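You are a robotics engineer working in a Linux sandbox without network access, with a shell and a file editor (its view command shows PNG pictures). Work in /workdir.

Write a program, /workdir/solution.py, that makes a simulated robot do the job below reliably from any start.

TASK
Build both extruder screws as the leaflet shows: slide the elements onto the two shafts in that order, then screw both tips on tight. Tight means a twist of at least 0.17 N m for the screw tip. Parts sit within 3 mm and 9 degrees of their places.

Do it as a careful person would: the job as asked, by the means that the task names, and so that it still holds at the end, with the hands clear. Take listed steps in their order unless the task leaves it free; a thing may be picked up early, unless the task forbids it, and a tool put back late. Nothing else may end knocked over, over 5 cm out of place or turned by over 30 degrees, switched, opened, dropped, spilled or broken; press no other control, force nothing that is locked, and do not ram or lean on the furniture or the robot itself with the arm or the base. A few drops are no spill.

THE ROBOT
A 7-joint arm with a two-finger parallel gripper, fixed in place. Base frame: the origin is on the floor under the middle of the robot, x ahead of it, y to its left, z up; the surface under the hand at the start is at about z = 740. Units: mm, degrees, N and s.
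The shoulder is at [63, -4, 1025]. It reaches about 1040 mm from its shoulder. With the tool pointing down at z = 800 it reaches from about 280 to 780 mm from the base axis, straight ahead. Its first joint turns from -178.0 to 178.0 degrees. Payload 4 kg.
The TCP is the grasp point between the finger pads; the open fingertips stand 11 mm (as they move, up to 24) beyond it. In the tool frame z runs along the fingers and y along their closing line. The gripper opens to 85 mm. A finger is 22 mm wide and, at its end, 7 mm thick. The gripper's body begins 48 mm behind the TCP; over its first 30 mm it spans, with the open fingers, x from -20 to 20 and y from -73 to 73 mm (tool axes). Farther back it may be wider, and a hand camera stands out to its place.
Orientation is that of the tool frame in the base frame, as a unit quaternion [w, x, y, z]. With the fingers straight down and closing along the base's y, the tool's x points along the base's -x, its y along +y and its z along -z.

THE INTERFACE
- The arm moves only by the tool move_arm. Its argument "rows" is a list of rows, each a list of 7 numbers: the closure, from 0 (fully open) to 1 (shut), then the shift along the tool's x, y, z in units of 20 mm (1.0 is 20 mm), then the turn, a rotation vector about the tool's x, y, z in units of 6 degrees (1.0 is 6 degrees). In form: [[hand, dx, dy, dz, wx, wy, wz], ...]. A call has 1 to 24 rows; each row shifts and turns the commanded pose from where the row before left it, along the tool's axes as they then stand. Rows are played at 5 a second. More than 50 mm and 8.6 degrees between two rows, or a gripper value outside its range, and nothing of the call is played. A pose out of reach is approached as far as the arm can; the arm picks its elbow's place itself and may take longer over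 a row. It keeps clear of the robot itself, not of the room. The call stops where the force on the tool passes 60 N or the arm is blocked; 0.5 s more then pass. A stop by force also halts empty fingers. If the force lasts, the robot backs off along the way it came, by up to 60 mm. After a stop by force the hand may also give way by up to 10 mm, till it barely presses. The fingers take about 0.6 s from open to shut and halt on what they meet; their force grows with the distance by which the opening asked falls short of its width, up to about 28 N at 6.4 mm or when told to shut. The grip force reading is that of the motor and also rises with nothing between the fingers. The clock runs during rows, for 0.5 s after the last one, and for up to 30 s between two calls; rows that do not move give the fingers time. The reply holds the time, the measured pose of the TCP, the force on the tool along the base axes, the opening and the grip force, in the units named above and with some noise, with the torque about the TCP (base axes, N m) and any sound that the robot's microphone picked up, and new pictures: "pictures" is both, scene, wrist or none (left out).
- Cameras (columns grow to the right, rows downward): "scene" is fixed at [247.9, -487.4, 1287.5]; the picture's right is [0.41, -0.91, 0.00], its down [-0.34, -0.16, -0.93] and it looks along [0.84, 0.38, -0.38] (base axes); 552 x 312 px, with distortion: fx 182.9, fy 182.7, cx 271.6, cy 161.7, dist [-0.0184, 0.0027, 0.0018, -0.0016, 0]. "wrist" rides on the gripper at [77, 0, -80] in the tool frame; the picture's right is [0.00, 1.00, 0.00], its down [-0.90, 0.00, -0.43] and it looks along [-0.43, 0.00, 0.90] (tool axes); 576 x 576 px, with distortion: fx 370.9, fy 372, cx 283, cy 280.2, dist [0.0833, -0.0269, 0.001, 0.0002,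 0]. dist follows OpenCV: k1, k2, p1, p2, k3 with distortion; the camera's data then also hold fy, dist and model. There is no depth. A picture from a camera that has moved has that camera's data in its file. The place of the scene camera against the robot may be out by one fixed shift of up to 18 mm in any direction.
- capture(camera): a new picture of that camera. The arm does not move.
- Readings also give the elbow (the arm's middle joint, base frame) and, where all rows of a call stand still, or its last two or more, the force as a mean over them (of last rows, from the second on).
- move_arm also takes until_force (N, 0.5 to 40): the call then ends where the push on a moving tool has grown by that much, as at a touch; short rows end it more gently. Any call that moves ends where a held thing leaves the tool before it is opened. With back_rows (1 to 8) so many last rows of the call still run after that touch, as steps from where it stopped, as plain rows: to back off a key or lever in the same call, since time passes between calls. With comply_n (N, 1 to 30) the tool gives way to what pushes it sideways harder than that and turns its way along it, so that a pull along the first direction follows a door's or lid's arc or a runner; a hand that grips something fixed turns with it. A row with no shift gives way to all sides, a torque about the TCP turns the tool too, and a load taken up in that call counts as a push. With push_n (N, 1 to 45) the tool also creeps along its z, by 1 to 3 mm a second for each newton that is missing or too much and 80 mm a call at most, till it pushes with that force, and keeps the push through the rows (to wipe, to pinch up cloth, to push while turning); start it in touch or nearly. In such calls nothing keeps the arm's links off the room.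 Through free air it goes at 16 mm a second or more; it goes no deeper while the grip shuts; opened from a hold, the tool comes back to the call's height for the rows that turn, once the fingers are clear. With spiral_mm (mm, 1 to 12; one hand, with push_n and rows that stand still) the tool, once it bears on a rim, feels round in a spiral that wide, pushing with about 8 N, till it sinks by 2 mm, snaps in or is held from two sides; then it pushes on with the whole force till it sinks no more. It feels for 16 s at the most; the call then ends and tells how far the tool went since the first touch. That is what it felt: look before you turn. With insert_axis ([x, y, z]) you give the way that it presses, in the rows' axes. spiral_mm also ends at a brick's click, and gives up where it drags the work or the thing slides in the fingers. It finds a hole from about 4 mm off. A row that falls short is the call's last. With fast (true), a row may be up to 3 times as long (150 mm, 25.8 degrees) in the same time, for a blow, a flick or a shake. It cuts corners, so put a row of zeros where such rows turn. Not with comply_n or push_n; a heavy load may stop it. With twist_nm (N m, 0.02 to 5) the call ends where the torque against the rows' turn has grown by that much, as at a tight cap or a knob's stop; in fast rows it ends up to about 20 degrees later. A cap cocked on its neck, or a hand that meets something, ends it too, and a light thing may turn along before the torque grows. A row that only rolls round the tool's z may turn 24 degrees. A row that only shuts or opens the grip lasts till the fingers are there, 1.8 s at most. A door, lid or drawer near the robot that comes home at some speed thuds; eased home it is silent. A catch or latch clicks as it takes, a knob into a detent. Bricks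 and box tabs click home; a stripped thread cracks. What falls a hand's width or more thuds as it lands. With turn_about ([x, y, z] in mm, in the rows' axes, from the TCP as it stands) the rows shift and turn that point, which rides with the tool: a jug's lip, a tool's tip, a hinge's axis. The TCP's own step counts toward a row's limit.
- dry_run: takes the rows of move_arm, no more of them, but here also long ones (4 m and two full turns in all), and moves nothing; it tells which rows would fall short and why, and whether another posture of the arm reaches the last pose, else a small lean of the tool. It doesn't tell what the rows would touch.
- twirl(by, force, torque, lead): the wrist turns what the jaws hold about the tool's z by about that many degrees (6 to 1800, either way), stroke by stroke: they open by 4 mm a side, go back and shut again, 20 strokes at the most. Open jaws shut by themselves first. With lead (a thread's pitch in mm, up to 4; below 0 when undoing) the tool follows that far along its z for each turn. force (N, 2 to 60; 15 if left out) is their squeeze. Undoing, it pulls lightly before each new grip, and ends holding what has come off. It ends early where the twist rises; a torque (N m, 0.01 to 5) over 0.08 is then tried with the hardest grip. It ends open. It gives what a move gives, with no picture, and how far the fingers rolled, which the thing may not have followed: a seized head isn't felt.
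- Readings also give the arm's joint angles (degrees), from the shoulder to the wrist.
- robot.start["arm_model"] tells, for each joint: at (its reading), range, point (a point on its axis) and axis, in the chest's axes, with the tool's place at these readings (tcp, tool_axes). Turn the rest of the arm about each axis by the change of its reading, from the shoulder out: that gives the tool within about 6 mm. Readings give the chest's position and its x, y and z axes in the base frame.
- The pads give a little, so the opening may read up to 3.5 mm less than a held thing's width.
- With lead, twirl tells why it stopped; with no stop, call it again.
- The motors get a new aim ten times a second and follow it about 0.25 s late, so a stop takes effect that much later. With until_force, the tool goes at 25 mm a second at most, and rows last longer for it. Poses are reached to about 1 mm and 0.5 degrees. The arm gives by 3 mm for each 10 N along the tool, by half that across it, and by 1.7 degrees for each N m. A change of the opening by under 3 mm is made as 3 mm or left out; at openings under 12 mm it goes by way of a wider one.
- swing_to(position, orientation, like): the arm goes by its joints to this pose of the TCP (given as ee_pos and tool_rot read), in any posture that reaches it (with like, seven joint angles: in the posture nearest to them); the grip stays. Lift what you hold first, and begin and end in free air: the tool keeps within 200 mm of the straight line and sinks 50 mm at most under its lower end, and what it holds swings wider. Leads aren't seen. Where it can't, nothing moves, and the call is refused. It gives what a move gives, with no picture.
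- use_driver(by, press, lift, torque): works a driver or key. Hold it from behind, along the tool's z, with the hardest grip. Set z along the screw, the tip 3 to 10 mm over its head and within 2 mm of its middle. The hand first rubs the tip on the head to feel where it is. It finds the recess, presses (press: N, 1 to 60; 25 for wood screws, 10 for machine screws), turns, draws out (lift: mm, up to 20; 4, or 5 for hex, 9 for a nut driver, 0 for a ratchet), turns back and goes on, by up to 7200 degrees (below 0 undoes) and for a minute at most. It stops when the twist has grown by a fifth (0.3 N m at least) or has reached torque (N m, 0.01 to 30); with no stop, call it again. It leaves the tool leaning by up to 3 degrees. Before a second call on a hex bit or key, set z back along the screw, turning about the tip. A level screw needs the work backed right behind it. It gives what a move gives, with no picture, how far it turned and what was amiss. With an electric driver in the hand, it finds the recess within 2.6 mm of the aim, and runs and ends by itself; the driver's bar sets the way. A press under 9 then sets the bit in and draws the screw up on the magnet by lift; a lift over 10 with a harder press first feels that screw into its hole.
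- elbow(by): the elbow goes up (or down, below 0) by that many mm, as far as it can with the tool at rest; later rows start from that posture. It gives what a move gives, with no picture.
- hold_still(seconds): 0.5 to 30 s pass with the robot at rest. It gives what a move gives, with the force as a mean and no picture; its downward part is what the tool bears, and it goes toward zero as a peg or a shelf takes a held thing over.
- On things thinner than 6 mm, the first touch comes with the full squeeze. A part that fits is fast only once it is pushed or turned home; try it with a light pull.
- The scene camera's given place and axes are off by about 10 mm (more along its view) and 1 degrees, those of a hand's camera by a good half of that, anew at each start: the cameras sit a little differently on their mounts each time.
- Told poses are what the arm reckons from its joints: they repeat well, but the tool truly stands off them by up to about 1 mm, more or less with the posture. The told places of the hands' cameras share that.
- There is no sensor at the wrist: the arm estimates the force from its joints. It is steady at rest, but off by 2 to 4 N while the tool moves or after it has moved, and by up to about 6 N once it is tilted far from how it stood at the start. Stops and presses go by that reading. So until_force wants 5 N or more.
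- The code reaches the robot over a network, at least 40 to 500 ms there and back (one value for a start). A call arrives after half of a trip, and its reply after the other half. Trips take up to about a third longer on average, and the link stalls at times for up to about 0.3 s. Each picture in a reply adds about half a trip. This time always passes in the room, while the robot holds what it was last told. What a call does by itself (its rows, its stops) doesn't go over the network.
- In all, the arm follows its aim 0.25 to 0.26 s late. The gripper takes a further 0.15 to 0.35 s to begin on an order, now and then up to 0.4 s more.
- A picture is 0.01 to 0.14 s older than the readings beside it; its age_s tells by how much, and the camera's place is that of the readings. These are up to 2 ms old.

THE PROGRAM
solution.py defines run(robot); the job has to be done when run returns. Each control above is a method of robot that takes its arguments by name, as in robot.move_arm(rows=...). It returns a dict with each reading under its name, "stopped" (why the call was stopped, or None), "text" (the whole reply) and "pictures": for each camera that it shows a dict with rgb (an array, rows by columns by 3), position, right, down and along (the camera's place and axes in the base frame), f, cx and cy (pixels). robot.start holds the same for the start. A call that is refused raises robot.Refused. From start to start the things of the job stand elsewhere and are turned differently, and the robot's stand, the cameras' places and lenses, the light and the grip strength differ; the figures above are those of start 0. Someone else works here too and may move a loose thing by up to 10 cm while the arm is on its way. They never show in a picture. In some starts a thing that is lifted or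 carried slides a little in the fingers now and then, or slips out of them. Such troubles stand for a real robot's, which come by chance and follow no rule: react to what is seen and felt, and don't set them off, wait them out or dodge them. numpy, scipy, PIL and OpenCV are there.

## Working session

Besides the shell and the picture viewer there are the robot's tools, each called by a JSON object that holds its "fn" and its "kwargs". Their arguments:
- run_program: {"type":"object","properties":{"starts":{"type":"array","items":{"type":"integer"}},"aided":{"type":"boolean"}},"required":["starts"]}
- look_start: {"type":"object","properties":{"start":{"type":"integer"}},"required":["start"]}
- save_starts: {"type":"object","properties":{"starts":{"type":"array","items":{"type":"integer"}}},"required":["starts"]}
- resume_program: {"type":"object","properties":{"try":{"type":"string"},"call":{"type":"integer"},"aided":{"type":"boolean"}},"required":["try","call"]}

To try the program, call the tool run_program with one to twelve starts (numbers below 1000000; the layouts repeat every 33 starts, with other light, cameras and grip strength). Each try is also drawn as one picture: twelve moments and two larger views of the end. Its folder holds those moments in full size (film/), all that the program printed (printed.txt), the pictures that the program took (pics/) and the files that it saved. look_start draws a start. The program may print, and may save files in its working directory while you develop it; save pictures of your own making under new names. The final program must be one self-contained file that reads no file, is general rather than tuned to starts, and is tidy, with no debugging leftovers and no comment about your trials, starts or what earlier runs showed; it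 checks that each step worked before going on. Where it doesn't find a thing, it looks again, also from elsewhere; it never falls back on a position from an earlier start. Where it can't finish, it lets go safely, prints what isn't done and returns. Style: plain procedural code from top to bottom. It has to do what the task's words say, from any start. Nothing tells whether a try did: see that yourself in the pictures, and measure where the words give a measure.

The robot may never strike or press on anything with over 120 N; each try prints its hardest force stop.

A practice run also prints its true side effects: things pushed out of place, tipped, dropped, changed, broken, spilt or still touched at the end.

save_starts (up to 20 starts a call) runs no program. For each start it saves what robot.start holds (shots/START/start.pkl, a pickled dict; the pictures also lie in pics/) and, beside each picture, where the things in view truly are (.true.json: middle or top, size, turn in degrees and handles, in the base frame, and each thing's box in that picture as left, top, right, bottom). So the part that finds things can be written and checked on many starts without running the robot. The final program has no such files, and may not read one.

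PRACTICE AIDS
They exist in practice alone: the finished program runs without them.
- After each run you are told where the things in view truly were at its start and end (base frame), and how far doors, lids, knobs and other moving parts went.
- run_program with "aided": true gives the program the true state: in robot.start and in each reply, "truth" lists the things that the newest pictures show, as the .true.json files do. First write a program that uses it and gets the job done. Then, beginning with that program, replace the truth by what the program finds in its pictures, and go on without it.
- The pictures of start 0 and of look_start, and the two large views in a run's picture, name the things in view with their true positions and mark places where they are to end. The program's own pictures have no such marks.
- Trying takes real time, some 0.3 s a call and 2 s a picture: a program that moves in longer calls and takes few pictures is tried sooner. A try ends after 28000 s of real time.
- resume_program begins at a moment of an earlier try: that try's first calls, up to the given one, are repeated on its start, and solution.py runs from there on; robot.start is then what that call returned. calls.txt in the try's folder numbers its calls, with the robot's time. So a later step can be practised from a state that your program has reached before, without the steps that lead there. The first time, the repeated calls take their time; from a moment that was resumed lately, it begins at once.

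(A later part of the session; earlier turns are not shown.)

{"fn": "run_program", "kwargs": {"starts": [333,337,341,342,343,344,345,346,347,348,349,350], "aided": true}}

```text
start 333: the program ran to its end; ended at 1412 s after 649 calls; force stops 0; side effects: none; picture: runs/045_start333/film.png
truly, at the start (base frame, mm): conveying element middle [619.0, 262.0, 753.0], turned -70.0 degrees; kneading block middle [461.0, -158.0, 750.0], turned -96.0 degrees; reverse element middle [535.0, 254.0, 747.0], turned 29.0 degrees; conveying element middle [677.0, 137.0, 753.0], turned 88.0 degrees; mixing element middle [476.0, -86.0, 748.0], turned -45.0 degrees; kneading block middle [741.0, 277.0, 750.0], turned 44.0 degrees; conveying element middle [460.0, 113.0, 753.0], turned -131.0 degrees; conveying element middle [698.0, 24.0, 753.0], turned 100.0 degrees; kneading block middle [413.0, -1.0, 750.0], turned 40.0 degrees; reverse element middle [509.0, 167.0, 747.0], turned -175.0 degrees; conveying element middle [624.0, -258.0, 753.0], turned 139.0 degrees; mixing element middle [560.0, -144.0, 748.0], turned -54.0 degrees; kneading block middle [688.0, -176.0, 750.0], turned 162.0 degrees; conveying element middle [685.0, -31.0, 753.0], turned 139.0 degrees; screw tip middle [572.0, 335.0, 754.0], turned -92.0 degrees; screw tip middle [626.0, -57.0, 754.0], turned -168.0 degrees
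truly, at the end (base frame, mm): conveying element middle [590.0, 5.0, 789.0], turned -91.0 degrees; kneading block middle [590.0, 95.0, 812.0], turned -91.0 degrees; reverse element middle [590.0, 5.0, 829.0], turned 88.0 degrees; conveying element middle [590.0, 95.0, 789.0], turned 89.0 degrees; mixing element middle [590.0, 95.0, 870.0], turned -153.0 degrees; kneading block middle [590.0, 95.0, 888.0], turned 87.0 degrees; conveying element middle [590.0, 95.0, 911.0], turned 87.0 degrees; conveying element middle [590.0, 95.0, 849.0], turned 88.0 degrees; kneading block middle [590.0, 5.0, 812.0], turned 88.0 degrees; reverse element middle [590.0, 95.0, 829.0], turned 88.0 degrees; conveying element middle [590.0, 5.0, 849.0], turned -93.0 degrees; mixing element middle [590.0, 5.0, 870.0], turned -93.0 degrees; kneading block middle [590.0, 5.0, 888.0], turned -93.0 degrees; conveying element middle [590.0, 5.0, 911.0], turned 85.0 degrees; screw tip middle [590.0, 95.0, 938.0], turned 75.0 degrees; screw tip middle [590.0, 5.0, 938.0], turned -62.0 degrees
Both screws are built and their tips are tight.

start 337: the program ran to its end; ended at 1342 s after 605 calls; force stops 0; side effects: none; picture: runs/045_start337/film.png
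truly, at the start (base frame, mm): conveying element middle [716.0, -132.0, 753.0], turned 42.0 degrees; kneading block middle [741.0, 287.0, 750.0], turned -116.0 degrees; reverse element middle [665.0, 313.0, 747.0], turned 131.0 degrees; conveying element middle [748.0, 159.0, 753.0], turned -134.0 degrees; mixing element middle [484.0, 36.0, 748.0], turned -92.0 degrees; kneading block middle [779.0, -33.0, 750.0], turned 162.0 degrees; conveying element middle [538.0, -44.0, 753.0], turned 117.0 degrees; conveying element middle [551.0, -116.0, 753.0], turned -78.0 degrees; kneading block middle [583.0, -209.0, 750.0], turned -90.0 degrees; reverse element middle [463.0, -185.0, 747.0], turned 19.0 degrees; conveying element middle [687.0, -324.0, 753.0], turned 78.0 degrees; mixing element middle [598.0, 111.0, 748.0], turned 29.0 degrees; kneading block middle [772.0, -142.0, 750.0], turned 74.0 degrees; conveying element middle [548.0, -360.0, 753.0], turned -73.0 degrees; screw tip middle [621.0, 164.0, 754.0], turned -34.0 degrees; screw tip middle [697.0, -267.0, 754.0], turned -28.0 degrees
truly, at the end (base frame, mm): conveying element middle [640.0, -95.0, 911.0], turned -95.0 degrees; kneading block middle [640.0, -5.0, 888.0], turned 85.0 degrees; reverse element middle [640.0, -95.0, 829.0], turned 88.0 degrees; conveying element middle [640.0, -5.0, 911.0], turned 85.0 degrees; mixing element middle [640.0, -5.0, 870.0], turned -153.0 degrees; kneading block middle [640.0, -5.0, 812.0], turned 89.0 degrees; conveying element middle [640.0, -5.0, 849.0], turned 87.0 degrees; conveying element middle [640.0, -5.0, 789.0], turned -91.0 degrees; kneading block middle [640.0, -95.0, 812.0], turned -91.0 degrees; reverse element middle [640.0, -5.0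, 829.0], turned -92.0 degrees; conveying element middle [640.0, -95.0, 789.0], turned 90.0 degrees; mixing element middle [640.0, -95.0, 870.0], turned -154.0 degrees; kneading block middle [640.0, -95.0, 888.0], turned 86.0 degrees; conveying element middle [640.0, -95.0, 849.0], turned 88.0 degrees; screw tip middle [640.0, -95.0, 938.0], turned -23.0 degrees; screw tip middle [640.0, -5.0, 938.0], turned -29.0 degrees
Both screws are built and their tips are tight.

start 341: the program ran to its end; ended at 1192 s after 596 calls; force stops 0; side effects: none; picture: runs/045_start341/film.png
truly, at the start (base frame, mm): conveying element middle [731.0, -5.0, 753.0], turned -97.0 degrees; kneading block middle [491.0, -27.0, 750.0], turned -146.0 degrees; reverse element middle [734.0, 162.0, 747.0], turned -131.0 degrees; conveying element middle [568.0, 285.0, 753.0], turned 90.0 degrees; mixing element middle [495.0, 36.0, 748.0], turned -29.0 degrees; kneading block middle [594.0, 203.0, 750.0], turned -85.0 degrees; conveying element middle [677.0, 147.0, 753.0], turned -77.0 degrees; conveying element middle [543.0, -250.0, 753.0], turned 98.0 degrees; kneading block middle [756.0, -126.0, 750.0], turned -142.0 degrees; reverse element middle [620.0, -154.0, 747.0], turned -175.0 degrees; conveying element middle [632.0, 276.0, 753.0], turned 79.0 degrees; mixing element middle [553.0, -200.0, 748.0], turned 101.0 degrees; kneading block middle [732.0, -241.0, 750.0], turned -61.0 degrees; conveying element middle [691.0, -153.0, 753.0], turned -117.0 degrees; screw tip middle [733.0, 54.0, 754.0], turned 122.0 degrees; screw tip middle [629.0, -266.0, 754.0], turned -179.0 degrees
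truly, at the end (base frame, mm): conveying element middle [590.0, 45.0, 789.0], turned -92.0 degrees; kneading block middle [590.0, -45.0, 812.0], turned 88.0 degrees; reverse element middle [590.0, 45.0, 829.0], turned 86.0 degrees; conveying element middle [590.0, 45.0, 911.0], turned 84.0 degrees; mixing element middle [590.0, 45.0, 870.0], turned -154.0 degrees; kneading block middle [590.0, 45.0, 812.0], turned -92.0 degrees; conveying element middle [590.0, 45.0, 849.0], turned -92.0 degrees; conveying element middle [590.0, -45.0, 789.0], turned 88.0 degrees; kneading block middle [590.0, -45.0, 888.0], turned 85.0 degrees; reverse element middle [590.0, -45.0, 829.0], turned -92.0 degrees; conveying element middle [590.0, -45.0, 849.0], turned 87.0 degrees; mixing element middle [590.0, -45.0, 870.0], turned 85.0 degrees; kneading block middle [590.0, 45.0, 888.0], turned -94.0 degrees; conveying element middle [590.0, -45.0, 911.0], turned -96.0 degrees; screw tip middle [590.0, 45.0, 938.0], turned 149.0 degrees; screw tip middle [590.0, -45.0, 938.0], turned -14.0 degrees
Both screws are built and their tips are tight.

start 342: the program ran to its end; ended at 1498 s after 670 calls; force stops 0; side effects: none; picture: runs/045_start342/film.png
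truly, at the start (base frame, mm): conveying element middle [693.0, -69.0, 753.0], turned -100.0 degrees; kneading block middle [476.0, 251.0, 750.0], turned 68.0 degrees; reverse element middle [363.0, 228.0, 747.0], turned 78.0 degrees; conveying element middle [574.0, 199.0, 753.0], turned -100.0 degrees; mixing element middle [432.0, 3.0, 748.0], turned 68.0 degrees; kneading block middle [634.0, 133.0, 750.0], turned -165.0 degrees; conveying element middle [460.0, 88.0, 753.0], turned -121.0 degrees; conveying element middle [574.0, -331.0, 753.0], turned 175.0 degrees; kneading block middle [388.0, 61.0, 750.0], turned -171.0 degrees; reverse element middle [397.0, -144.0, 747.0], turned -129.0 degrees; conveying element middle [608.0, -251.0, 753.0], turned -69.0 degrees; mixing element middle [692.0, 100.0, 748.0], turned -112.0 degrees; kneading block middle [506.0, -289.0, 750.0], turned 62.0 degrees; conveying element middle [611.0, -32.0, 753.0], turned -37.0 degrees; screw tip middle [434.0, -53.0, 754.0], turned 45.0 degrees; screw tip middle [444.0, -407.0, 754.0], turned 86.0 degrees
truly, at the end (base frame, mm): conveying element middle [540.0, 45.0, 849.0], turned 87.0 degrees; kneading block middle [540.0, 45.0, 812.0], turned -91.0 degrees; reverse element middle [540.0, -45.0, 829.0], turned 88.0 degrees; conveying element middle [540.0, 45.0, 911.0], turned -94.0 degrees; mixing element middle [540.0, 45.0, 870.0], turned 88.0 degrees; kneading block middle [540.0, -45.0, 888.0], turned -156.0 degrees; conveying element middle [540.0, -45.0, 849.0], turned -92.0 degrees; conveying element middle [540.0, -45.0, 789.0], turned -91.0 degrees; kneading block middle [540.0, 45.0, 888.0], turned 87.0 degrees; reverse element middle [540.0, 45.0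, 829.0], turned -92.0 degrees; conveying element middle [540.0, 45.0, 789.0], turned -91.0 degrees; mixing element middle [540.0, -45.0, 870.0], turned -93.0 degrees; kneading block middle [540.0, -45.0, 812.0], turned 89.0 degrees; conveying element middle [540.0, -45.0, 911.0], turned 86.0 degrees; screw tip middle [540.0, 45.0, 938.0], turned 167.0 degrees; screw tip middle [540.0, -45.0, 938.0], turned -96.0 degrees
Both screws are built and their tips are tight.

start 343: the program ran to its end; ended at 1391 s after 620 calls; force stops 0; side effects: none; picture: runs/045_start343/film.png
truly, at the start (base frame, mm): conveying element middle [727.0, 248.0, 753.0], turned -126.0 degrees; kneading block middle [622.0, 409.0, 750.0], turned 180.0 degrees; reverse element middle [661.0, 234.0, 747.0], turned 169.0 degrees; conveying element middle [595.0, 202.0, 753.0], turned -13.0 degrees; mixing element middle [412.0, 334.0, 748.0], turned 85.0 degrees; kneading block middle [738.0, 66.0, 750.0], turned -117.0 degrees; conveying element middle [683.0, -168.0, 753.0], turned -104.0 degrees; conveying element middle [791.0, -17.0, 753.0], turned 40.0 degrees; kneading block middle [559.0, -155.0, 750.0], turned -104.0 degrees; reverse element middle [464.0, 89.0, 747.0], turned 50.0 degrees; conveying element middle [801.0, -161.0, 753.0], turned 41.0 degrees; mixing element middle [615.0, -191.0, 748.0], turned -70.0 degrees; kneading block middle [552.0, -79.0, 750.0], turned -167.0 degrees; conveying element middle [732.0, 9.0, 753.0], turned -67.0 degrees; screw tip middle [792.0, 233.0, 754.0], turned 97.0 degrees; screw tip middle [745.0, -123.0, 754.0], turned 178.0 degrees
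truly, at the end (base frame, mm): conveying element middle [640.0, 95.0, 789.0], turned -90.0 degrees; kneading block middle [640.0, 5.0, 888.0], turned 87.0 degrees; reverse element middle [640.0, 95.0, 829.0], turned 88.0 degrees; conveying element middle [640.0, 5.0, 849.0], turned 88.0 degrees; mixing element middle [640.0, 5.0, 870.0], turned -92.0 degrees; kneading block middle [640.0, 95.0, 888.0], turned -94.0 degrees; conveying element middle [640.0, 95.0, 849.0], turned -92.0 degrees; conveying element middle [640.0, 95.0, 911.0], turned 86.0 degrees; kneading block middle [640.0, 95.0, 812.0], turned -91.0 degrees; reverse element middle [640.0, 5.0, 829.0], turned -92.0 degrees; conveying element middle [640.0, 5.0, 789.0], turned -92.0 degrees; mixing element middle [640.0, 95.0, 870.0], turned -33.0 degrees; kneading block middle [640.0, 5.0, 812.0], turned -91.0 degrees; conveying element middle [640.0, 5.0, 911.0], turned -94.0 degrees; screw tip middle [640.0, 95.0, 938.0], turned -62.0 degrees; screw tip middle [640.0, 5.0, 938.0], turned -88.0 degrees
Both screws are built and their tips are tight.

start 344: the program ran to its end; ended at 1471 s after 658 calls; force stops 0; side effects: none; picture: runs/045_start344/film.png
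truly, at the start (base frame, mm): conveying element middle [492.0, 148.0, 753.0], turned 89.0 degrees; kneading block middle [682.0, 215.0, 750.0], turned 92.0 degrees; reverse element middle [757.0, 177.0, 747.0], turned -81.0 degrees; conveying element middle [606.0, 142.0, 753.0], turned 8.0 degrees; mixing element middle [524.0, -72.0, 748.0], turned -156.0 degrees; kneading block middle [533.0, 292.0, 750.0], turned -89.0 degrees; conveying element middle [477.0, 47.0, 753.0], turned 175.0 degrees; conveying element middle [549.0, -133.0, 753.0], turned -164.0 degrees; kneading block middle [785.0, -211.0, 750.0], turned 68.0 degrees; reverse element middle [508.0, -9.0, 747.0], turned -77.0 degrees; conveying element middle [536.0, -244.0, 753.0], turned 55.0 degrees; mixing element middle [755.0, -52.0, 748.0], turned 85.0 degrees; kneading block middle [814.0, -269.0, 750.0], turned 15.0 degrees; conveying element middle [668.0, -154.0, 753.0], turned -135.0 degrees; screw tip middle [748.0, 81.0, 754.0], turned -130.0 degrees; screw tip middle [704.0, -228.0, 754.0], turned 133.0 degrees
truly, at the end (base frame, mm): conveying element middle [640.0, -45.0, 849.0], turned 88.0 degrees; kneading block middle [640.0, 45.0, 888.0], turned 86.0 degrees; reverse element middle [640.0, 45.0, 829.0], turned 88.0 degrees; conveying element middle [640.0, 45.0, 849.0], turned -93.0 degrees; mixing element middle [640.0, 45.0, 870.0], turned -153.0 degrees; kneading block middle [640.0, -45.0, 812.0], turned -90.0 degrees; conveying element middle [640.0, -45.0, 789.0], turned -91.0 degrees; conveying element middle [640.0, -45.0, 911.0], turned 86.0 degrees; kneading block middle [640.0, 45.0, 812.0], turned 89.0 degrees; reverse element middle [640.0, -45.0, 829.0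], turned 89.0 degrees; conveying element middle [640.0, 45.0, 789.0], turned 90.0 degrees; mixing element middle [640.0, -45.0, 870.0], turned -153.0 degrees; kneading block middle [640.0, -45.0, 888.0], turned -93.0 degrees; conveying element middle [640.0, 45.0, 911.0], turned -94.0 degrees; screw tip middle [640.0, -45.0, 938.0], turned -76.0 degrees; screw tip middle [640.0, 45.0, 938.0], turned -24.0 degrees
Both screws are built and their tips are tight.

start 345: the program ran to its end; ended at 644 s after 289 calls; force stops 0; side effects: none; picture: runs/045_start345/film.png
truly, at the start (base frame, mm): conveying element middle [570.0, -3.0, 753.0], turned -141.0 degrees; kneading block middle [611.0, 101.0, 750.0], turned -116.0 degrees; reverse element middle [676.0, 208.0, 747.0], turned 46.0 degrees; conveying element middle [462.0, 246.0, 753.0], turned -143.0 degrees; mixing element middle [636.0, 284.0, 748.0], turned 142.0 degrees; kneading block middle [758.0, 161.0, 750.0], turned -68.0 degrees; conveying element middle [837.0, 18.0, 753.0], turned 60.0 degrees; conveying element middle [687.0, -328.0, 753.0], turned -105.0 degrees; kneading block middle [616.0, -184.0, 750.0], turned 100.0 degrees; reverse element middle [626.0, -25.0, 747.0], turned -62.0 degrees; conveying element middle [828.0, -162.0, 753.0], turned 106.0 degrees; mixing element middle [734.0, -181.0, 748.0], turned -127.0 degrees; kneading block middle [633.0, -250.0, 750.0], turned -166.0 degrees; conveying element middle [774.0, -21.0, 753.0], turned -129.0 degrees; screw tip middle [635.0, -128.0, 754.0], turned 164.0 degrees; screw tip middle [546.0, -238.0, 754.0], turned 3.0 degrees
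truly, at the end (base frame, mm): conveying element middle [690.0, 45.0, 789.0], turned 90.0 degrees; kneading block middle [690.0, -45.0, 812.0], turned -89.0 degrees; reverse element middle [866.0, -160.0, 747.0], turned -97.0 degrees; conveying element middle [690.0, -45.0, 789.0], turned -89.0 degrees; mixing element middle [636.0, 284.0, 748.0], turned 142.0 degrees; kneading block middle [810.0, -67.0, 750.0], turned 146.0 degrees; conveying element middle [837.0, 18.0, 753.0], turned 60.0 degrees; conveying element middle [687.0, -328.0, 753.0], turned -105.0 degrees; kneading block middle [616.0, -184.0, 750.0], turned 100.0 degrees; reverse element middle [690.0, 45.0, 829.0], turned -90.0 degrees; conveying element middle [651.0, -66.0, 769.0], turned 139.0 degrees; mixing element middle [629.0, 36.0, 755.0], turned 124.0 degrees; kneading block middle [690.0, 46.0, 812.0], turned 91.0 degrees; conveying element middle [774.0, -21.0, 753.0], turned -129.0 degrees; screw tip middle [635.0, -128.0, 754.0], turned 164.0 degrees; screw tip middle [876.0, -135.0, 750.0], turned -49.0 degrees
Stopped: no reverse part was found within reach.
Not done: reverse on shaft 2; conveying on shaft 1; conveying on shaft 2; mixing on shaft 1; mixing on shaft 2; kneading on shaft 1; kneading on shaft 2; conveying on shaft 1; conveying on shaft 2; tip on shaft 1; tip on shaft 2

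start 346: the program ran to its end; ended at 1342 s after 590 calls; force stops 0; side effects: none; picture: runs/045_start346/film.png
truly, at the start (base frame, mm): conveying element middle [751.0, 23.0, 753.0], turned -173.0 degrees; kneading block middle [736.0, -146.0, 750.0], turned -140.0 degrees; reverse element middle [715.0, 199.0, 747.0], turned 21.0 degrees; conveying element middle [414.0, 229.0, 753.0], turned 130.0 degrees; mixing element middle [474.0, 32.0, 748.0], turned 83.0 degrees; kneading block middle [460.0, 93.0, 750.0], turned 100.0 degrees; conveying element middle [603.0, 215.0, 753.0], turned -173.0 degrees; conveying element middle [644.0, -292.0, 753.0], turned -71.0 degrees; kneading block middle [623.0, -363.0, 750.0], turned -38.0 degrees; reverse element middle [549.0, 5.0, 747.0], turned -86.0 degrees; conveying element middle [796.0, -160.0, 753.0], turned 43.0 degrees; mixing element middle [750.0, -311.0, 748.0], turned -137.0 degrees; kneading block middle [742.0, -35.0, 750.0], turned -119.0 degrees; conveying element middle [666.0, -218.0, 753.0], turned 12.0 degrees; screw tip middle [717.0, 294.0, 754.0], turned 174.0 degrees; screw tip middle [442.0, -195.0, 754.0], turned 12.0 degrees
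truly, at the end (base frame, mm): conveying element middle [640.0, 45.0, 911.0], turned 86.0 degrees; kneading block middle [640.0, -45.0, 812.0], turned -91.0 degrees; reverse element middle [640.0, -45.0, 829.0], turned 89.0 degrees; conveying element middle [640.0, -45.0, 849.0], turned 88.0 degrees; mixing element middle [640.0, 45.0, 870.0], turned -32.0 degrees; kneading block middle [640.0, 45.0, 888.0], turned 86.0 degrees; conveying element middle [640.0, 45.0, 789.0], turned 90.0 degrees; conveying element middle [640.0, -45.0, 789.0], turned 89.0 degrees; kneading block middle [640.0, 45.0, 812.0], turned -91.0 degrees; reverse element middle [640.0, 45.0, 829.0], turned 87.0 degrees; conveying element middle [640.0, 45.0, 849.0], turned -92.0 degrees; mixing element middle [640.0, -45.0, 870.0], turned 143.0 degrees; kneading block middle [640.0, -45.0, 888.0], turned -93.0 degrees; conveying element middle [640.0, -45.0, 910.0], turned -95.0 degrees; screw tip middle [640.0, -45.0, 937.0], turned -136.0 degrees; screw tip middle [640.0, 45.0, 938.0], turned -71.0 degrees
Both screws are built and their tips are tight.

start 347: the program ran to its end; ended at 496 s after 263 calls; force stops 0; side effects: none; picture: runs/045_start347/film.png
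truly, at the start (base frame, mm): conveying element middle [459.0, 408.0, 753.0], turned 54.0 degrees; kneading block middle [450.0, 115.0, 750.0], turned 112.0 degrees; reverse element middle [544.0, 420.0, 747.0], turned -165.0 degrees; conveying element middle [589.0, 314.0, 753.0], turned -105.0 degrees; mixing element middle [668.0, -18.0, 748.0], turned -138.0 degrees; kneading block middle [687.0, 69.0, 750.0], turned -15.0 degrees; conveying element middle [422.0, 272.0, 753.0], turned -87.0 degrees; conveying element middle [612.0, 193.0, 753.0], turned 96.0 degrees; kneading block middle [590.0, -154.0, 750.0], turned 135.0 degrees; reverse element middle [515.0, -100.0, 747.0], turned -124.0 degrees; conveying element middle [616.0, 99.0, 753.0], turned 166.0 degrees; mixing element middle [426.0, -59.0, 748.0], turned 164.0 degrees; kneading block middle [350.0, 40.0, 750.0], turned 51.0 degrees; conveying element middle [535.0, -320.0, 753.0], turned 141.0 degrees; screw tip middle [644.0, 261.0, 754.0], turned -92.0 degrees; screw tip middle [371.0, -169.0, 754.0], turned 118.0 degrees
truly, at the end (base frame, mm): conveying element middle [540.0, 95.0, 789.0], turned -90.0 degrees; kneading block middle [540.0, 95.0, 812.0], turned 90.0 degrees; reverse element middle [549.0, 420.0, 747.0], turned -167.0 degrees; conveying element middle [540.0, 5.0, 789.0], turned -90.0 degrees; mixing element middle [515.0, 56.0, 764.0], turned 132.0 degrees; kneading block middle [717.0, 56.0, 750.0], turned -145.0 degrees; conveying element middle [422.0, 272.0, 753.0], turned -87.0 degrees; conveying element middle [648.0, 231.0, 754.0], turned -52.0 degrees; kneading block middle [590.0, -154.0, 750.0], turned 135.0 degrees; reverse element middle [830.0, 497.0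, 755.0], turned 63.0 degrees; conveying element middle [616.0, 99.0, 753.0], turned 166.0 degrees; mixing element middle [426.0, -59.0, 748.0], turned 164.0 degrees; kneading block middle [540.0, 5.0, 812.0], turned -90.0 degrees; conveying element middle [535.0, -320.0, 753.0], turned 141.0 degrees; screw tip middle [644.0, 261.0, 754.0], turned -92.0 degrees; screw tip middle [542.0, 421.0, 766.0], turned -99.0 degrees
Stopped: no reverse part was found within reach.
Not done: reverse on shaft 1; reverse on shaft 2; conveying on shaft 1; conveying on shaft 2; mixing on shaft 1; mixing on shaft 2; kneading on shaft 1; kneading on shaft 2; conveying on shaft 1; conveying on shaft 2; tip on shaft 1; tip on shaft 2

start 348: the program ran to its end; ended at 1229 s after 618 calls; force stops 0; side effects: none; picture: runs/045_start348/film.png
truly, at the start (base frame, mm): conveying element middle [767.0, 214.0, 753.0], turned 127.0 degrees; kneading block middle [493.0, -109.0, 750.0], turned 17.0 degrees; reverse element middle [741.0, -106.0, 747.0], turned 134.0 degrees; conveying element middle [639.0, 106.0, 753.0], turned 90.0 degrees; mixing element middle [476.0, 48.0, 748.0], turned -99.0 degrees; kneading block middle [498.0, -20.0, 750.0], turned -153.0 degrees; conveying element middle [688.0, 171.0, 753.0], turned 135.0 degrees; conveying element middle [680.0, -191.0, 753.0], turned -36.0 degrees; kneading block middle [602.0, -432.0, 750.0], turned 140.0 degrees; reverse element middle [547.0, -249.0, 747.0], turned -41.0 degrees; conveying element middle [762.0, 21.0, 753.0], turned 64.0 degrees; mixing element middle [702.0, -316.0, 748.0], turned 108.0 degrees; kneading block middle [547.0, -156.0, 750.0], turned 24.0 degrees; conveying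 element middle [494.0, -365.0, 753.0], turned 1.0 degrees; screw tip middle [514.0, 254.0, 754.0], turned -70.0 degrees; screw tip middle [445.0, -217.0, 754.0], turned 134.0 degrees
truly, at the end (base frame, mm): conveying element middle [640.0, -95.0, 911.0], turned 89.0 degrees; kneading block middle [640.0, -95.0, 812.0], turned 90.0 degrees; reverse element middle [640.0, -5.0, 829.0], turned 88.0 degrees; conveying element middle [640.0, -5.0, 911.0], turned 86.0 degrees; mixing element middle [640.0, -95.0, 870.0], turned -151.0 degrees; kneading block middle [640.0, -5.0, 812.0], turned 89.0 degrees; conveying element middle [640.0, -95.0, 849.0], turned 90.0 degrees; conveying element middle [640.0, -5.0, 849.0], turned -92.0 degrees; kneading block middle [640.0, -95.0, 888.0], turned 90.0 degrees; reverse element middle [640.0, -95.0, 829.0], turned -91.0 degrees; conveying element middle [640.0, -5.0, 789.0], turned 89.0 degrees; mixing element middle [640.0, -5.0, 870.0], turned -93.0 degrees; kneading block middle [640.0, -5.0, 888.0], turned -94.0 degrees; conveying element middle [640.0, -95.0, 789.0], turned 90.0 degrees; screw tip middle [640.0, -5.0, 938.0], turned -24.0 degrees; screw tip middle [640.0, -95.0, 943.0], turned -134.0 degrees
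Stopped: no tip part was found within reach.
Not done: tip on shaft 2

start 349: the program ran to its end; ended at 1298 s after 605 calls; force stops 0; side effects: none; picture: runs/045_start349/film.png
truly, at the start (base frame, mm): conveying element middle [653.0, 214.0, 753.0], turned 105.0 degrees; kneading block middle [628.0, 103.0, 750.0], turned 170.0 degrees; reverse element middle [461.0, -5.0, 747.0], turned -74.0 degrees; conveying element middle [557.0, 170.0, 753.0], turned 5.0 degrees; mixing element middle [384.0, 117.0, 748.0], turned 91.0 degrees; kneading block middle [536.0, 240.0, 750.0], turned 141.0 degrees; conveying element middle [636.0, 163.0, 753.0], turned 94.0 degrees; conveying element middle [697.0, -204.0, 753.0], turned -77.0 degrees; kneading block middle [445.0, -256.0, 750.0], turned 155.0 degrees; reverse element middle [496.0, -143.0, 747.0], turned -50.0 degrees; conveying element middle [378.0, -24.0, 753.0], turned 101.0 degrees; mixing element middle [528.0, -244.0, 748.0], turned -73.0 degrees; kneading block middle [697.0, -28.0, 750.0], turned 51.0 degrees; conveying element middle [639.0, -18.0, 753.0], turned 65.0 degrees; screw tip middle [660.0, 327.0, 754.0], turned 170.0 degrees; screw tip middle [571.0, -343.0, 754.0], turned -60.0 degrees
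truly, at the end (base frame, mm): conveying element middle [540.0, 45.0, 789.0], turned 88.0 degrees; kneading block middle [540.0, -45.0, 812.0], turned -92.0 degrees; reverse element middle [540.0, 45.0, 829.0], turned -94.0 degrees; conveying element middle [540.0, 45.0, 849.0], turned -93.0 degrees; mixing element middle [540.0, 45.0, 870.0], turned 87.0 degrees; kneading block middle [540.0, 45.0, 888.0], turned -94.0 degrees; conveying element middle [540.0, -45.0, 789.0], turned 89.0 degrees; conveying element middle [540.0, -45.0, 849.0], turned -93.0 degrees; kneading block middle [540.0, 45.0, 812.0], turned 87.0 degrees; reverse element middle [540.0, -45.0, 829.0], turned -90.0 degrees; conveying element middle [540.0, -45.0, 911.0], turned -94.0 degrees; mixing element middle [540.0, -45.0, 870.0], turned -153.0 degrees; kneading block middle [540.0, -45.0, 888.0], turned 86.0 degrees; conveying element middle [540.0, 45.0, 911.0], turned -95.0 degrees; screw tip middle [540.0, -45.0, 938.0], turned 160.0 degrees; screw tip middle [540.0, 45.0, 938.0], turned -94.0 degrees
Both screws are built and their tips are tight.

start 350: the program ran to its end; ended at 1367 s after 660 calls; force stops 0; side effects: none; picture: runs/045_start350/film.png
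truly, at the start (base frame, mm): conveying element middle [462.0, 142.0, 753.0], turned 147.0 degrees; kneading block middle [399.0, 228.0, 750.0], turned 146.0 degrees; reverse element middle [651.0, 4.0, 747.0], turned -180.0 degrees; conveying element middle [622.0, 134.0, 753.0], turned 178.0 degrees; mixing element middle [470.0, 253.0, 748.0], turned -29.0 degrees; kneading block middle [648.0, 222.0, 750.0], turned -71.0 degrees; conveying element middle [641.0, -64.0, 753.0], turned 82.0 degrees; conveying element middle [401.0, 35.0, 753.0], turned -1.0 degrees; kneading block middle [420.0, -69.0, 750.0], turned 106.0 degrees; reverse element middle [642.0, -346.0, 747.0], turned 150.0 degrees; conveying element middle [706.0, -127.0, 753.0], turned 26.0 degrees; mixing element middle [606.0, -264.0, 748.0], turned 122.0 degrees; kneading block middle [526.0, -138.0, 750.0], turned 123.0 degrees; conveying element middle [350.0, -260.0, 753.0], turned 109.0 degrees; screw tip middle [788.0, 209.0, 754.0], turned 158.0 degrees; screw tip middle [672.0, 71.0, 754.0], turned -85.0 degrees
truly, at the end (base frame, mm): conveying element middle [540.0, -45.0, 789.0], turned 90.0 degrees; kneading block middle [540.0, 45.0, 812.0], turned 87.0 degrees; reverse element middle [540.0, 45.0, 829.0], turned 89.0 degrees; conveying element middle [540.0, 45.0, 911.0], turned -95.0 degrees; mixing element middle [540.0, 45.0, 870.0], turned -33.0 degrees; kneading block middle [540.0, -45.0, 888.0], turned -94.0 degrees; conveying element middle [540.0, 45.0, 789.0], turned 89.0 degrees; conveying element middle [540.0, -45.0, 849.0], turned 88.0 degrees; kneading block middle [540.0, 45.0, 888.0], turned 86.0 degrees; reverse element middle [540.0, -45.0, 829.0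], turned 88.0 degrees; conveying element middle [540.0, -45.0, 911.0], turned 86.0 degrees; mixing element middle [540.0, -45.0, 870.0], turned 28.0 degrees; kneading block middle [540.0, -45.0, 812.0], turned 88.0 degrees; conveying element middle [540.0, 45.0, 849.0], turned 87.0 degrees; screw tip middle [540.0, -45.0, 938.0], turned 176.0 degrees; screw tip middle [540.0, 45.0, 938.0], turned -48.0 degrees
Both screws are built and their tips are tight.
```

```bash
cd /workdir; f=runs/045_start342/trace.txt; n=$(grep -n "fit_part kneading 1 DONE" $f | tail -1 | cut -d: -f1); sed -n $((n-42)),${n}p $f | cut -c1-200; echo; cat dev/tt.sh; f=runs/045_start348/trace.txt; n=$(grep -n "fit_part tip 0 DONE" $f | cut -d: -f1); sed -n "$n,\$p" $f | grep -v "look_from_above\|spot_strays" | head -70 | cut -c1-230
```

```text
463  rise<look_at_shafts t1012.0 r862.7 [535.3, 45.6, 992.0] h-3 t28 F[0.5, -1.2, -2.3] Tz0.15 w42.0 g0.1 j[17, 10, 9, 114, 8, 29, -18]   
464  travel<look_along t1015.2 r864.1 [480.2, -86.7, 991.9] h55 t35 F[0.0, -1.3, -0.7] Tz0.25 w42.0 g0.1 j[-63, 23, -36, 105, -27, 55, 100]   
465 VIEW 90 look_along<look_at_shafts 
   # new_foot_on_shaft 878.0 seat878
   # fit_part kneading 0 DONE
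   # choose_part kneading [531. 197.] doubt1.0 h-22 t28->28 back0.0 cost1.3 direct1
466  travel<hover t1020.2 r868.7 [525.7, 199.9, 992.1] h-22 t28 F[-1.1, -1.0, -3.9] Tz0.24 w42.0 g0.0 j[66, 23, 40, 100, 11, 45, -60]   
467 VIEW 91 pick<fit_part 
   # measure kneading [531.2 196.9] z740.0 -> [529.7 195.9] yaw90.1 c0.11 s0.30  TRUE [('kneading', [530.0, 197.0, 750.0], -149.0, 180)]
   # inspect_part ok1 axisNone TRUE [('kneading', [530.0, 197.0, 750.0], 180)]
468  travel<hover t1022.3 r871.6 [525.8, 196.7, 991.7] h-22 t21 F[-0.9, -0.6, -1.2] Tz0.18 w42.0 g0.1 j[58, 23, 35, 95, 3, 52, -51]   
469  descend<come_near t1024.2 r872.7 [526.2, 197.7, 814.0] h-22 t21 F[0.6, -0.7, -1.7] Tz0.07 w42.0 g0.0 j[53, 40, 29, 108, -2, 23, -52]   
470 VIEW 92 pick<fit_part 
   # measure kneading [529.7 195.9] z740.0 -> [529.6 196.3] yaw90.3 c0.05 s0.17  TRUE [('kneading', [530.0, 197.0, 750.0], -149.0, 180)]
471  pick<fit_part t1027.6 r875.8 [525.7, 197.8, 767.7] h-22 t21 F[0.4, -0.9, -0.8] Tz0.25 w42.0 g0.2 j[51, 45, 26, 110, -4, 16, -52] {'until_force': 8}  
472  set_opening<pick t1029.1 r877.0 [525.7, 197.9, 768.1] h-22 t21 F[0.1, -1.5, -0.8] Tz0.33 w28.9 g28.0 j[51, 45, 26, 110, -4, 16, -52]   
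473  rise<pick t1031.0 r879.0 [524.3, 197.0, 991.8] h-22 t21 F[1.2, -1.7, -3.1] Tz0.09 w28.9 g27.8 j[58, 23, 35, 96, 4, 51, -51]   
   # pick h-22 t21->21 back0.0 cost2.0 direct1
474 VIEW 93 measure_in_hand<fit_part [('kneading', [529.0, 196.0, 974.0], -149.0, 180)]
   # measure kneading [528.3 195.4] z963.5 -> [523.6 198.6] yaw37.5 c0.11 s0.20  TRUE [('kneading', [529.0, 196.0, 974.0], -149.0, 180)]
   # is_upside_down False
475  travel<go_over_shaft t1033.6 r882.4 [540.1, -45.9, 990.3] h-29 t21 F[-0.3, 0.0, -2.3] Tz0.19 w28.9 g27.9 j[30, 16, 38, 105, -2, 42, -23]   
476  find_shaft_end<thread_element t1034.9 r883.6 [541.3, -45.6, 969.7] h-30 t21 F[-1.6, 1.4, -0.2] Tz0.19 w28.9 g28.2 j[30, 18, 38, 107, -4, 39, -24]   
477  lower<find_shaft_end t1037.2 r885.7 [541.1, -45.8, 962.4] h-30 t21 F[0.3, -1.9, -2.0] Tz0.21 w28.9 g28.2 j[30, 19, 37, 108, -4, 38, -23] {'until_force': 8} stopped in row 8: the force on the tool
478  find_shaft_end<thread_element t1038.1 r886.6 [541.1, -45.8, 969.3] h-30 t21 F[-0.1, -1.1, -2.5] Tz0.05 w28.9 g27.9 j[30, 19, 37, 107, -3, 39, -24]   
479  find_shaft_end<thread_element t1039.2 r887.6 [542.2, -46.2, 969.3] h-29 t21 F[-0.8, -1.5, -2.7] Tz-0.02 w28.9 g28.2 j[29, 18, 37, 107, -4, 39, -22]   
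480  lower<find_shaft_end t1041.3 r889.5 [543.0, -46.3, 961.6] h-30 t21 F[-1.3, 0.8, 0.5] Tz0.24 w28.9 g28.0 j[29, 20, 37, 107, -4, 38, -23] {'until_force': 8} stopped in row 7: the force on the tool 
481  find_shaft_end<thread_element t1042.2 r890.3 [543.4, -46.6, 968.9] h-30 t21 F[-0.3, -2.0, -2.5] Tz0.06 w28.9 g28.0 j[29, 19, 37, 106, -3, 39, -23]   
482  find_shaft_end<thread_element t1043.5 r891.6 [538.2, -44.4, 968.8] h-30 t21 F[1.6, -1.9, -1.0] Tz0.23 w28.9 g27.5 j[30, 18, 38, 107, -3, 39, -25]   
483  lower<find_shaft_end t1047.3 r895.4 [537.3, -43.5, 943.9] h-30 t21 F[-2.1, 2.5, -1.0] Tz0.35 w28.9 g27.9 j[28, 20, 36, 110, -5, 34, -23] {'until_force': 8} stopped in row 15: the force on the too
484  slide_down<thread_element t1048.2 r896.3 [537.4, -43.5, 943.9] h-30 t21 F[-3.6, 2.5, -2.3] Tz0.3 w28.9 g28.4 j[28, 20, 36, 110, -5, 35, -23]   
485  lower<slide_down t1049.7 r897.8 [537.3, -43.5, 943.9] h-30 t21 F[-1.9, 2.2, -1.4] Tz0.24 w28.9 g27.8 j[28, 20, 36, 110, -5, 34, -23] {'until_force': 8} stopped in row 4: the force on the tool cha
486  slide_down<thread_element t1050.8 r899.0 [537.4, -43.5, 943.9] h-22 t20 F[-3.5, 2.1, -4.8] Tz0.33 w28.9 g27.9 j[24, 19, 31, 111, -6, 33, -13]   
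487  lower<slide_down t1052.7 r900.8 [536.8, -43.6, 938.3] h-22 t20 F[-2.3, 0.9, 0.1] Tz0.3 w28.9 g27.6 j[23, 19, 31, 111, -7, 32, -12] {'until_force': 8} stopped in row 6: the force on the tool chang
488  lower<slide_down t1054.6 r902.8 [536.8, -43.5, 912.4] h-22 t20 F[-5.4, 0.2, 0.9] Tz0.39 w28.9 g27.3 j[21, 22, 29, 113, -9, 28, -10] {'until_force': 8}  
489  lower<slide_down t1056.9 r905.9 [536.7, -43.6, 905.5] h-22 t20 F[-4.4, 0.0, -2.0] Tz0.33 w28.9 g27.4 j[21, 22, 28, 114, -9, 26, -10] {'until_force': 8} stopped in row 8: the force on the tool cha
490  set_opening<slide_down t1058.9 r908.0 [536.6, -43.6, 905.5] h-22 t21 F[-0.6, -0.9, -3.2] Tz0.28 w42.0 g0.0 j[21, 22, 28, 114, -9, 26, -10]   
   # slide_down None seat878 foot[535.5 -43.2 877.2] shafts[537.7 -44. ]
491  rise<look_at_shafts t1060.0 r908.7 [538.6, -44.3, 991.5] h-22 t21 F[1.4, -0.7, -2.4] Tz0.11 w42.0 g0.2 j[25, 15, 32, 106, -3, 42, -15]   
492  travel<look_along t1063.3 r910.9 [481.4, -87.3, 992.2] h55 t35 F[1.0, -2.6, -0.8] Tz0.16 w42.0 g0.0 j[-47, 19, -14, 106, -36, 60, 108]   
493 VIEW 94 look_along<look_at_shafts 
   # new_foot_on_shaft 878.0 seat878
   # fit_part kneading 1 DONE

#!/bin/bash
sed -E 's/ j\[[^]]*\]//; s/ r[0-9.]+ / /; s/; the commanded pose.*//; s/np.float64//g; s/ +$//' | tr '\n' ' ' | sed -E 's/ ([0-9]+) +(hold_still )?([a-z_]+<)/\n\1 \3/g' | cut -c1-${1:-220}
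   # fit_part tip 0 DONE
   # choose_part tip [ 820. -155.] doubt7.1 h-2 t35->35 back4.0 cost15.4 direct0
500  set_opening<pick t1047.2 r878.5 [640.5, -5.5, 991.9] h48 t-0 F[0.6, 0.7, -1.1] Tz-0.08 w36.9 g0.0 j[-25, 55, -72, 57, 52, 95, 20]   
501 elbow travel<hover t1049.8 r880.2 [640.7, -5.9, 991.8] h48 t-0 F[-0.3, -0.3, 0.4] Tz0.09 w36.9 g0.0 j[-8, 41, -17, 58, 11, 82, 42] {'by': 300}  
502  travel<hover t1052.5 r881.6 [809.8, -155.0, 991.5] h-1 t35 F[0.9, -0.6, -1.2] Tz0.11 w36.9 g0.1 j[-19, 44, -9, 62, -2, 40, 14]   
503 VIEW 95 pick<fit_part 
   # measure tip [ 823.3 -156.6] z740.0 -> [ 826.1 -156.7] yaw0.0 c1.00 s0.00  TRUE [('tip', [829.0, -152.0, 750.0], -21.0, 121)]
   # measure_lying namespace(xy=array([ 828.70818668, -153.86430935]), axis=np.float64(48.0))
   # inspect_part ok1 axis48.0 TRUE [('tip', [829.0, -152.0, 750.0], 121)]
504  set_opening<pick t1055.0 r884.3 [809.8, -154.7, 991.4] h-1 t35 F[1.0, -0.5, -1.1] Tz0.12 w42.9 g0.0 j[-19, 44, -9, 62, -2, 40, 14]   
505  travel<hover t1056.0 r884.9 [817.9, -152.3, 991.9] h-6 t35 F[0.3, 1.3, -0.4] Tz0.11 w42.9 g0.1 j[-15, 44, -5, 61, -1, 40, 8]   
506  descend<come_near t1057.8 r885.9 [818.1, -153.2, 812.2] h-6 t35 F[-1.2, 0.4, 0.7] Tz0.28 w42.9 g0.1 j[-16, 56, -5, 72, -1, 17, 8]   
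507  pick<fit_part t1060.5 r887.3 [817.9, -153.2, 768.7] h-6 t35 F[0.7, -0.3, -1.3] Tz0.23 w42.9 g0.1 j[-15, 60, -4, 72, -1, 13, 8] {'until_force': 8}  
508  set_opening<pick t1062.1 r888.4 [817.9, -153.2, 768.5] h-6 t35 F[0.7, 0.2, -0.8] Tz0.19 w28.1 g24.6 j[-15, 60, -4, 72, -1, 13, 8]   
509  rise<pick t1063.9 r889.9 [817.9, -151.6, 992.6] h-6 t35 F[0.5, 0.0, 0.1] Tz0.16 w28.1 g24.5 j[-14, 44, -4, 61, -1, 40, 7]   
   # pick h-6 t35->35 back4.0 cost31.3 direct0
510  travel<hover t1066.8 r892.6 [573.7, -252.3, 993.2] h-77 t35 F[0.8, 0.9, -1.6] Tz0.08 w28.1 g25.2 j[19, 34, 46, 90, 9, 46, -65]   
511  descend<come_near t1068.8 r894.5 [575.1, -252.3, 812.4] h-77 t35 F[1.4, 0.5, -1.0] Tz-0.04 w28.1 g24.6 j[16, 51, 41, 100, 4, 22, -71]   
512  lower<set_aside t1072.7 r898.0 [575.1, -252.7, 768.7] h-77 t35 F[1.0, -0.2, -1.2] Tz0.01 w28.1 g25.1 j[15, 56, 40, 100, 2, 18, -73] {'until_force': 8}  
513  set_opening<set_aside t1074.1 r899.1 [574.1, -252.4, 768.7] h-77 t35 F[0.9, -0.5, -1.2] Tz0.02 w41.0 g0.0 j[15, 56, 40, 101, 2, 18, -73]   
   # choose_part tip [ 577. -263.] doubt5.0 h-27 t0->0 back0.0 cost0.0 direct1
514  rise<pick t1076.5 r900.6 [574.0, -252.7, 993.9] h-77 t35 F[0.1, 1.1, -1.1] Tz-0.03 w41.0 g0.1 j[18, 34, 45, 90, 9, 46, -65]   
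515  set_opening<pick t1077.9 r901.5 [574.2, -253.0, 992.9] h-77 t35 F[0.7, 0.7, -0.9] Tz-0.03 w37.2 g0.1 j[18, 34, 45, 90, 9, 46, -65]   
516  travel<hover t1080.7 r903.1 [576.3, -263.4, 993.1] h-27 t-0 F[-0.2, 0.8, 0.3] Tz-0.08 w37.2 g0.1 j[-21, 40, 14, 59, -9, 82, 6]   
517 VIEW 96 pick<fit_part 
   # measure tip [ 576.7 -268.4] z740.0 -> [ 575.3 -267.8] yaw0.0 c1.00 s0.00  TRUE [('tip', [579.0, -267.0, 750.0], -93.0, 121)]
   # measure_lying namespace(xy=array([ 580.42244412, -268.64982106]), axis=np.float64(356.0))
   # inspect_part ok1 axis356.0 TRUE [('tip', [579.0, -267.0, 750.0], 121)]
518  set_opening<pick t1083.5 r906.9 [576.3, -263.6, 993.4] h-27 t-0 F[-0.3, 1.0, -0.2] Tz-0.06 w43.3 g0.1 j[-21, 40, 14, 59, -9, 82, 6]   
519  travel<hover t1085.1 r907.7 [579.0, -268.8, 991.8] h-4 t0 F[0.7, -0.3, 0.4] Tz0.04 w43.3 g0.1 j[-24, 40, 9, 58, -5, 82, 26]   
520  descend<come_near t1087.2 r908.7 [578.0, -268.7, 813.1] h-4 t-20 F[0.0, 1.5, 0.5] Tz0.13 w43.3 g0.0 j[-21, 65, 10, 42, -2, 91, 23]   
521  pick<fit_part t1089.8 r910.2 [578.5, -268.0, 768.0] h-4 t-20 F[-1.2, 0.8, 0.0] Tz0.05 w43.3 g0.1 j[-21, 68, 10, 44, -2, 86, 22] {'until_force': 8}  
522  set_opening<pick t1091.9 r911.7 [578.5, -268.1, 768.2] h-4 t-20 F[-1.1, 0.6, -0.1] Tz0.05 w23.9 g24.8 j[-21, 68, 10, 44, -2, 86, 22]   
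523  rise<pick t1093.8 r913.5 [578.8, -268.3, 991.3] h-4 t-0 F[-1.1, 0.5, -1.1] Tz0.03 w23.9 g24.6 j[-24, 41, 7, 57, -5, 83, 26]   
   # pick h-4 t-20->62 back6.0 cost4.4 direct0
524  travel<hover t1096.1 r915.3 [562.9, -272.7, 992.4] h33 t35 F[0.3, 1.2, -0.4] Tz0.04 w23.9 g25.5 j[-57, 34, -17, 82, -29, 59, 90]   
525  descend<come_near t1098.3 r917.4 [561.7, -272.0, 807.5] h33 t61 F[1.0, 2.7, -1.3] Tz0.11 w23.9 g24.4 j[-76, 66, -32, 93, -51, 43, 138]   
526  lower<set_aside t1102.1 r920.2 [563.1, -273.1, 763.1] h33 t62 F[0.6, 1.6, 1.5] Tz0.24 w23.9 g24.5 j[-77, 72, -33, 91, -51, 41, 142] {'until_force': 8}  
527  set_opening<set_aside t1103.5 r921.2 [563.1, -273.0, 763.1] h33 t62 F[0.6, 1.9, 2.0] Tz0.2 w37.2 g0.0 j[-77, 72, -33, 91, -51, 41, 142]   
   # choose_part tip [ 577. -263.] doubt5.0 h-27 t0->0 back0.0 cost0.0 direct1
528  rise<pick t1106.0 r923.2 [561.3, -274.3, 992.9] h33 t35 F[0.7, 0.0, -0.2] Tz0.16 w37.2 g0.1 j[-56, 34, -16, 82, -29, 60, 90]   
529  set_opening<pick t1107.1 r923.8 [562.4, -273.9, 993.0] h33 t35 F[0.1, 0.6, -1.3] Tz0.03 w37.2 g0.0 j[-56, 34, -16, 82, -29, 60, 90]   
530  travel<hover t1109.9 r925.4 [576.5, -263.7, 992.9] h-27 t0 F[1.0, -0.2, 1.3] Tz0.02 w37.2 g0.0 j[-21, 40, 13, 59, -8, 82, 6]   
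531 VIEW 97 pick<fit_part 
   # measure tip [ 562.1 -272. ] z740.0 -> [ 561.  -271.5] yaw0.0 c1.00 s0.00  TRUE [('tip', [561.0, -270.0, 754.0], -81.0, 0)]
   # measure_lying None
   # inspect_part ok1 axisNone TRUE [('tip', [561.0, -270.0, 754.0], 0)]
532  travel<hover t1111.8 r928.0 [560.8, -272.3, 992.4] h-28 t0 F[-0.9, 0.6, -0.9] Tz0.03 w37.2 g0.0 j[-22, 38, 13, 62, -9, 81, 6]   
533  descend<come_near t1113.9 r929.1 [559.8, -271.1, 809.9] h-28 t-0 F[1.0, -0.1, -1.1] Tz0.07 w37.2 g0.0 j[-22, 49, 12, 78, -10, 55, 7]   
534 VIEW 98 pick<fit_part 
   # measure tip [ 561.  -271.5] z740.0 -> [ 560.9 -271.7] yaw0.0 c1.00 s0.00  TRUE [('tip', [561.0, -270.0, 754.0], -81.0, 0)]
535  pick<fit_part t1116.7 r931.3 [561.1, -272.1, 766.2] h-28 t-0 F[-0.1, 1.1, 0.2] Tz0.01 w36.9 g0.1 j[-23, 52, 10, 79, -11, 50, 8] {'until_force': 8}  
536  set_opening<pick t1118.2 r932.4 [561.3, -272.2, 767.1] h-28 t0 F[0.3, 0.9, 2.3] Tz-0.08 w23.6 g24.2 j[-23, 52, 10, 79, -11, 50, 8]   
537  rise<pick t1120.0 r934.3 [560.5, -272.1, 993.3] h-28 t-0 F[0.7, 1.4, -1.9] Tz0.12 w23.6 g24.9 j[-23, 38, 12, 62, -8, 81, 5]   
   # pick h-28 t0->0 back0.0 cost0.0 direct1
538 VIEW 99 measure_in_hand<fit_part [('tip', [560.0, -271.0, 980.0], -81.0, 0)]
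   # measure tip [ 560.5 -272.1] z967.3 -> [ 560.7 -273.4] yaw0.0 c1.00 s0.00  TRUE [('tip', [560.0, -271.0, 980.0], -81.0, 0)]
   # is_upside_down False
539  travel<go_over_shaft t1123.8 r938.2 [640.4, -96.2, 992.7] h71 t0 F[1.0, 0.5, -1.1] Tz-0.04 w23.6 g25.5 j[-14, 42, -11, 56, 7, 83, 76]   
      tip [(18.0, 980.0)]
540  start_thread<screw_tip t1125.0 r939.1 [640.7, -96.6, 966.9] h71 t0 F[-0.3, 0.2, -0.1] Tz-0.02 w23.6 g24.6 j[-14, 42, -9, 60, 6, 79, 77]   
      tip [(18.0, 954.0)]
541  lower<start_thread t1127.5 r941.3 [640.2, -95.2, 955.2] h70 t-0 F[1.4, 1.5, -0.1] Tz0.07 w23.6 g25.0 j[-13, 42, -8, 61, 6, 77, 76] {'until_force': 8} stopped in row 9: the force on the tool changed by as much as was asked; th
      tip [(23.0, 943.0)]
542  start_thread<screw_tip t1132.6 r947.4 [639.8, -95.0, 955.2] h-89 t0 F[0.6, 3.5, 2.8] Tz-0.03 w23.6 g24.3 j[3, 43, 27, 62, -19, 78, -68]   
      tip [(-137.0, 943.0)]
543 hold_still holds_against_pull<start_thread t1133.7 r948.6 [639.9, -95.1, 955.2] h-89 t-0 F[0.5, 3.8, 2.8] Tz0.01 w23.6 g24.7 j[3, 43, 27, 62, -19, 79, -68] {'seconds': 0.5}  
      tip [(-137.0, 943.0)]
544  holds_against_pull<start_thread t1135.7 r950.3 [639.9, -95.8, 959.3] h-89 t0 F[0.4, 0.2, -0.4] Tz-0.04 w23.6 g25.0 j[3, 43, 27, 62, -18, 79, -68]   
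      tip [(-135.0, 948.0)]
```

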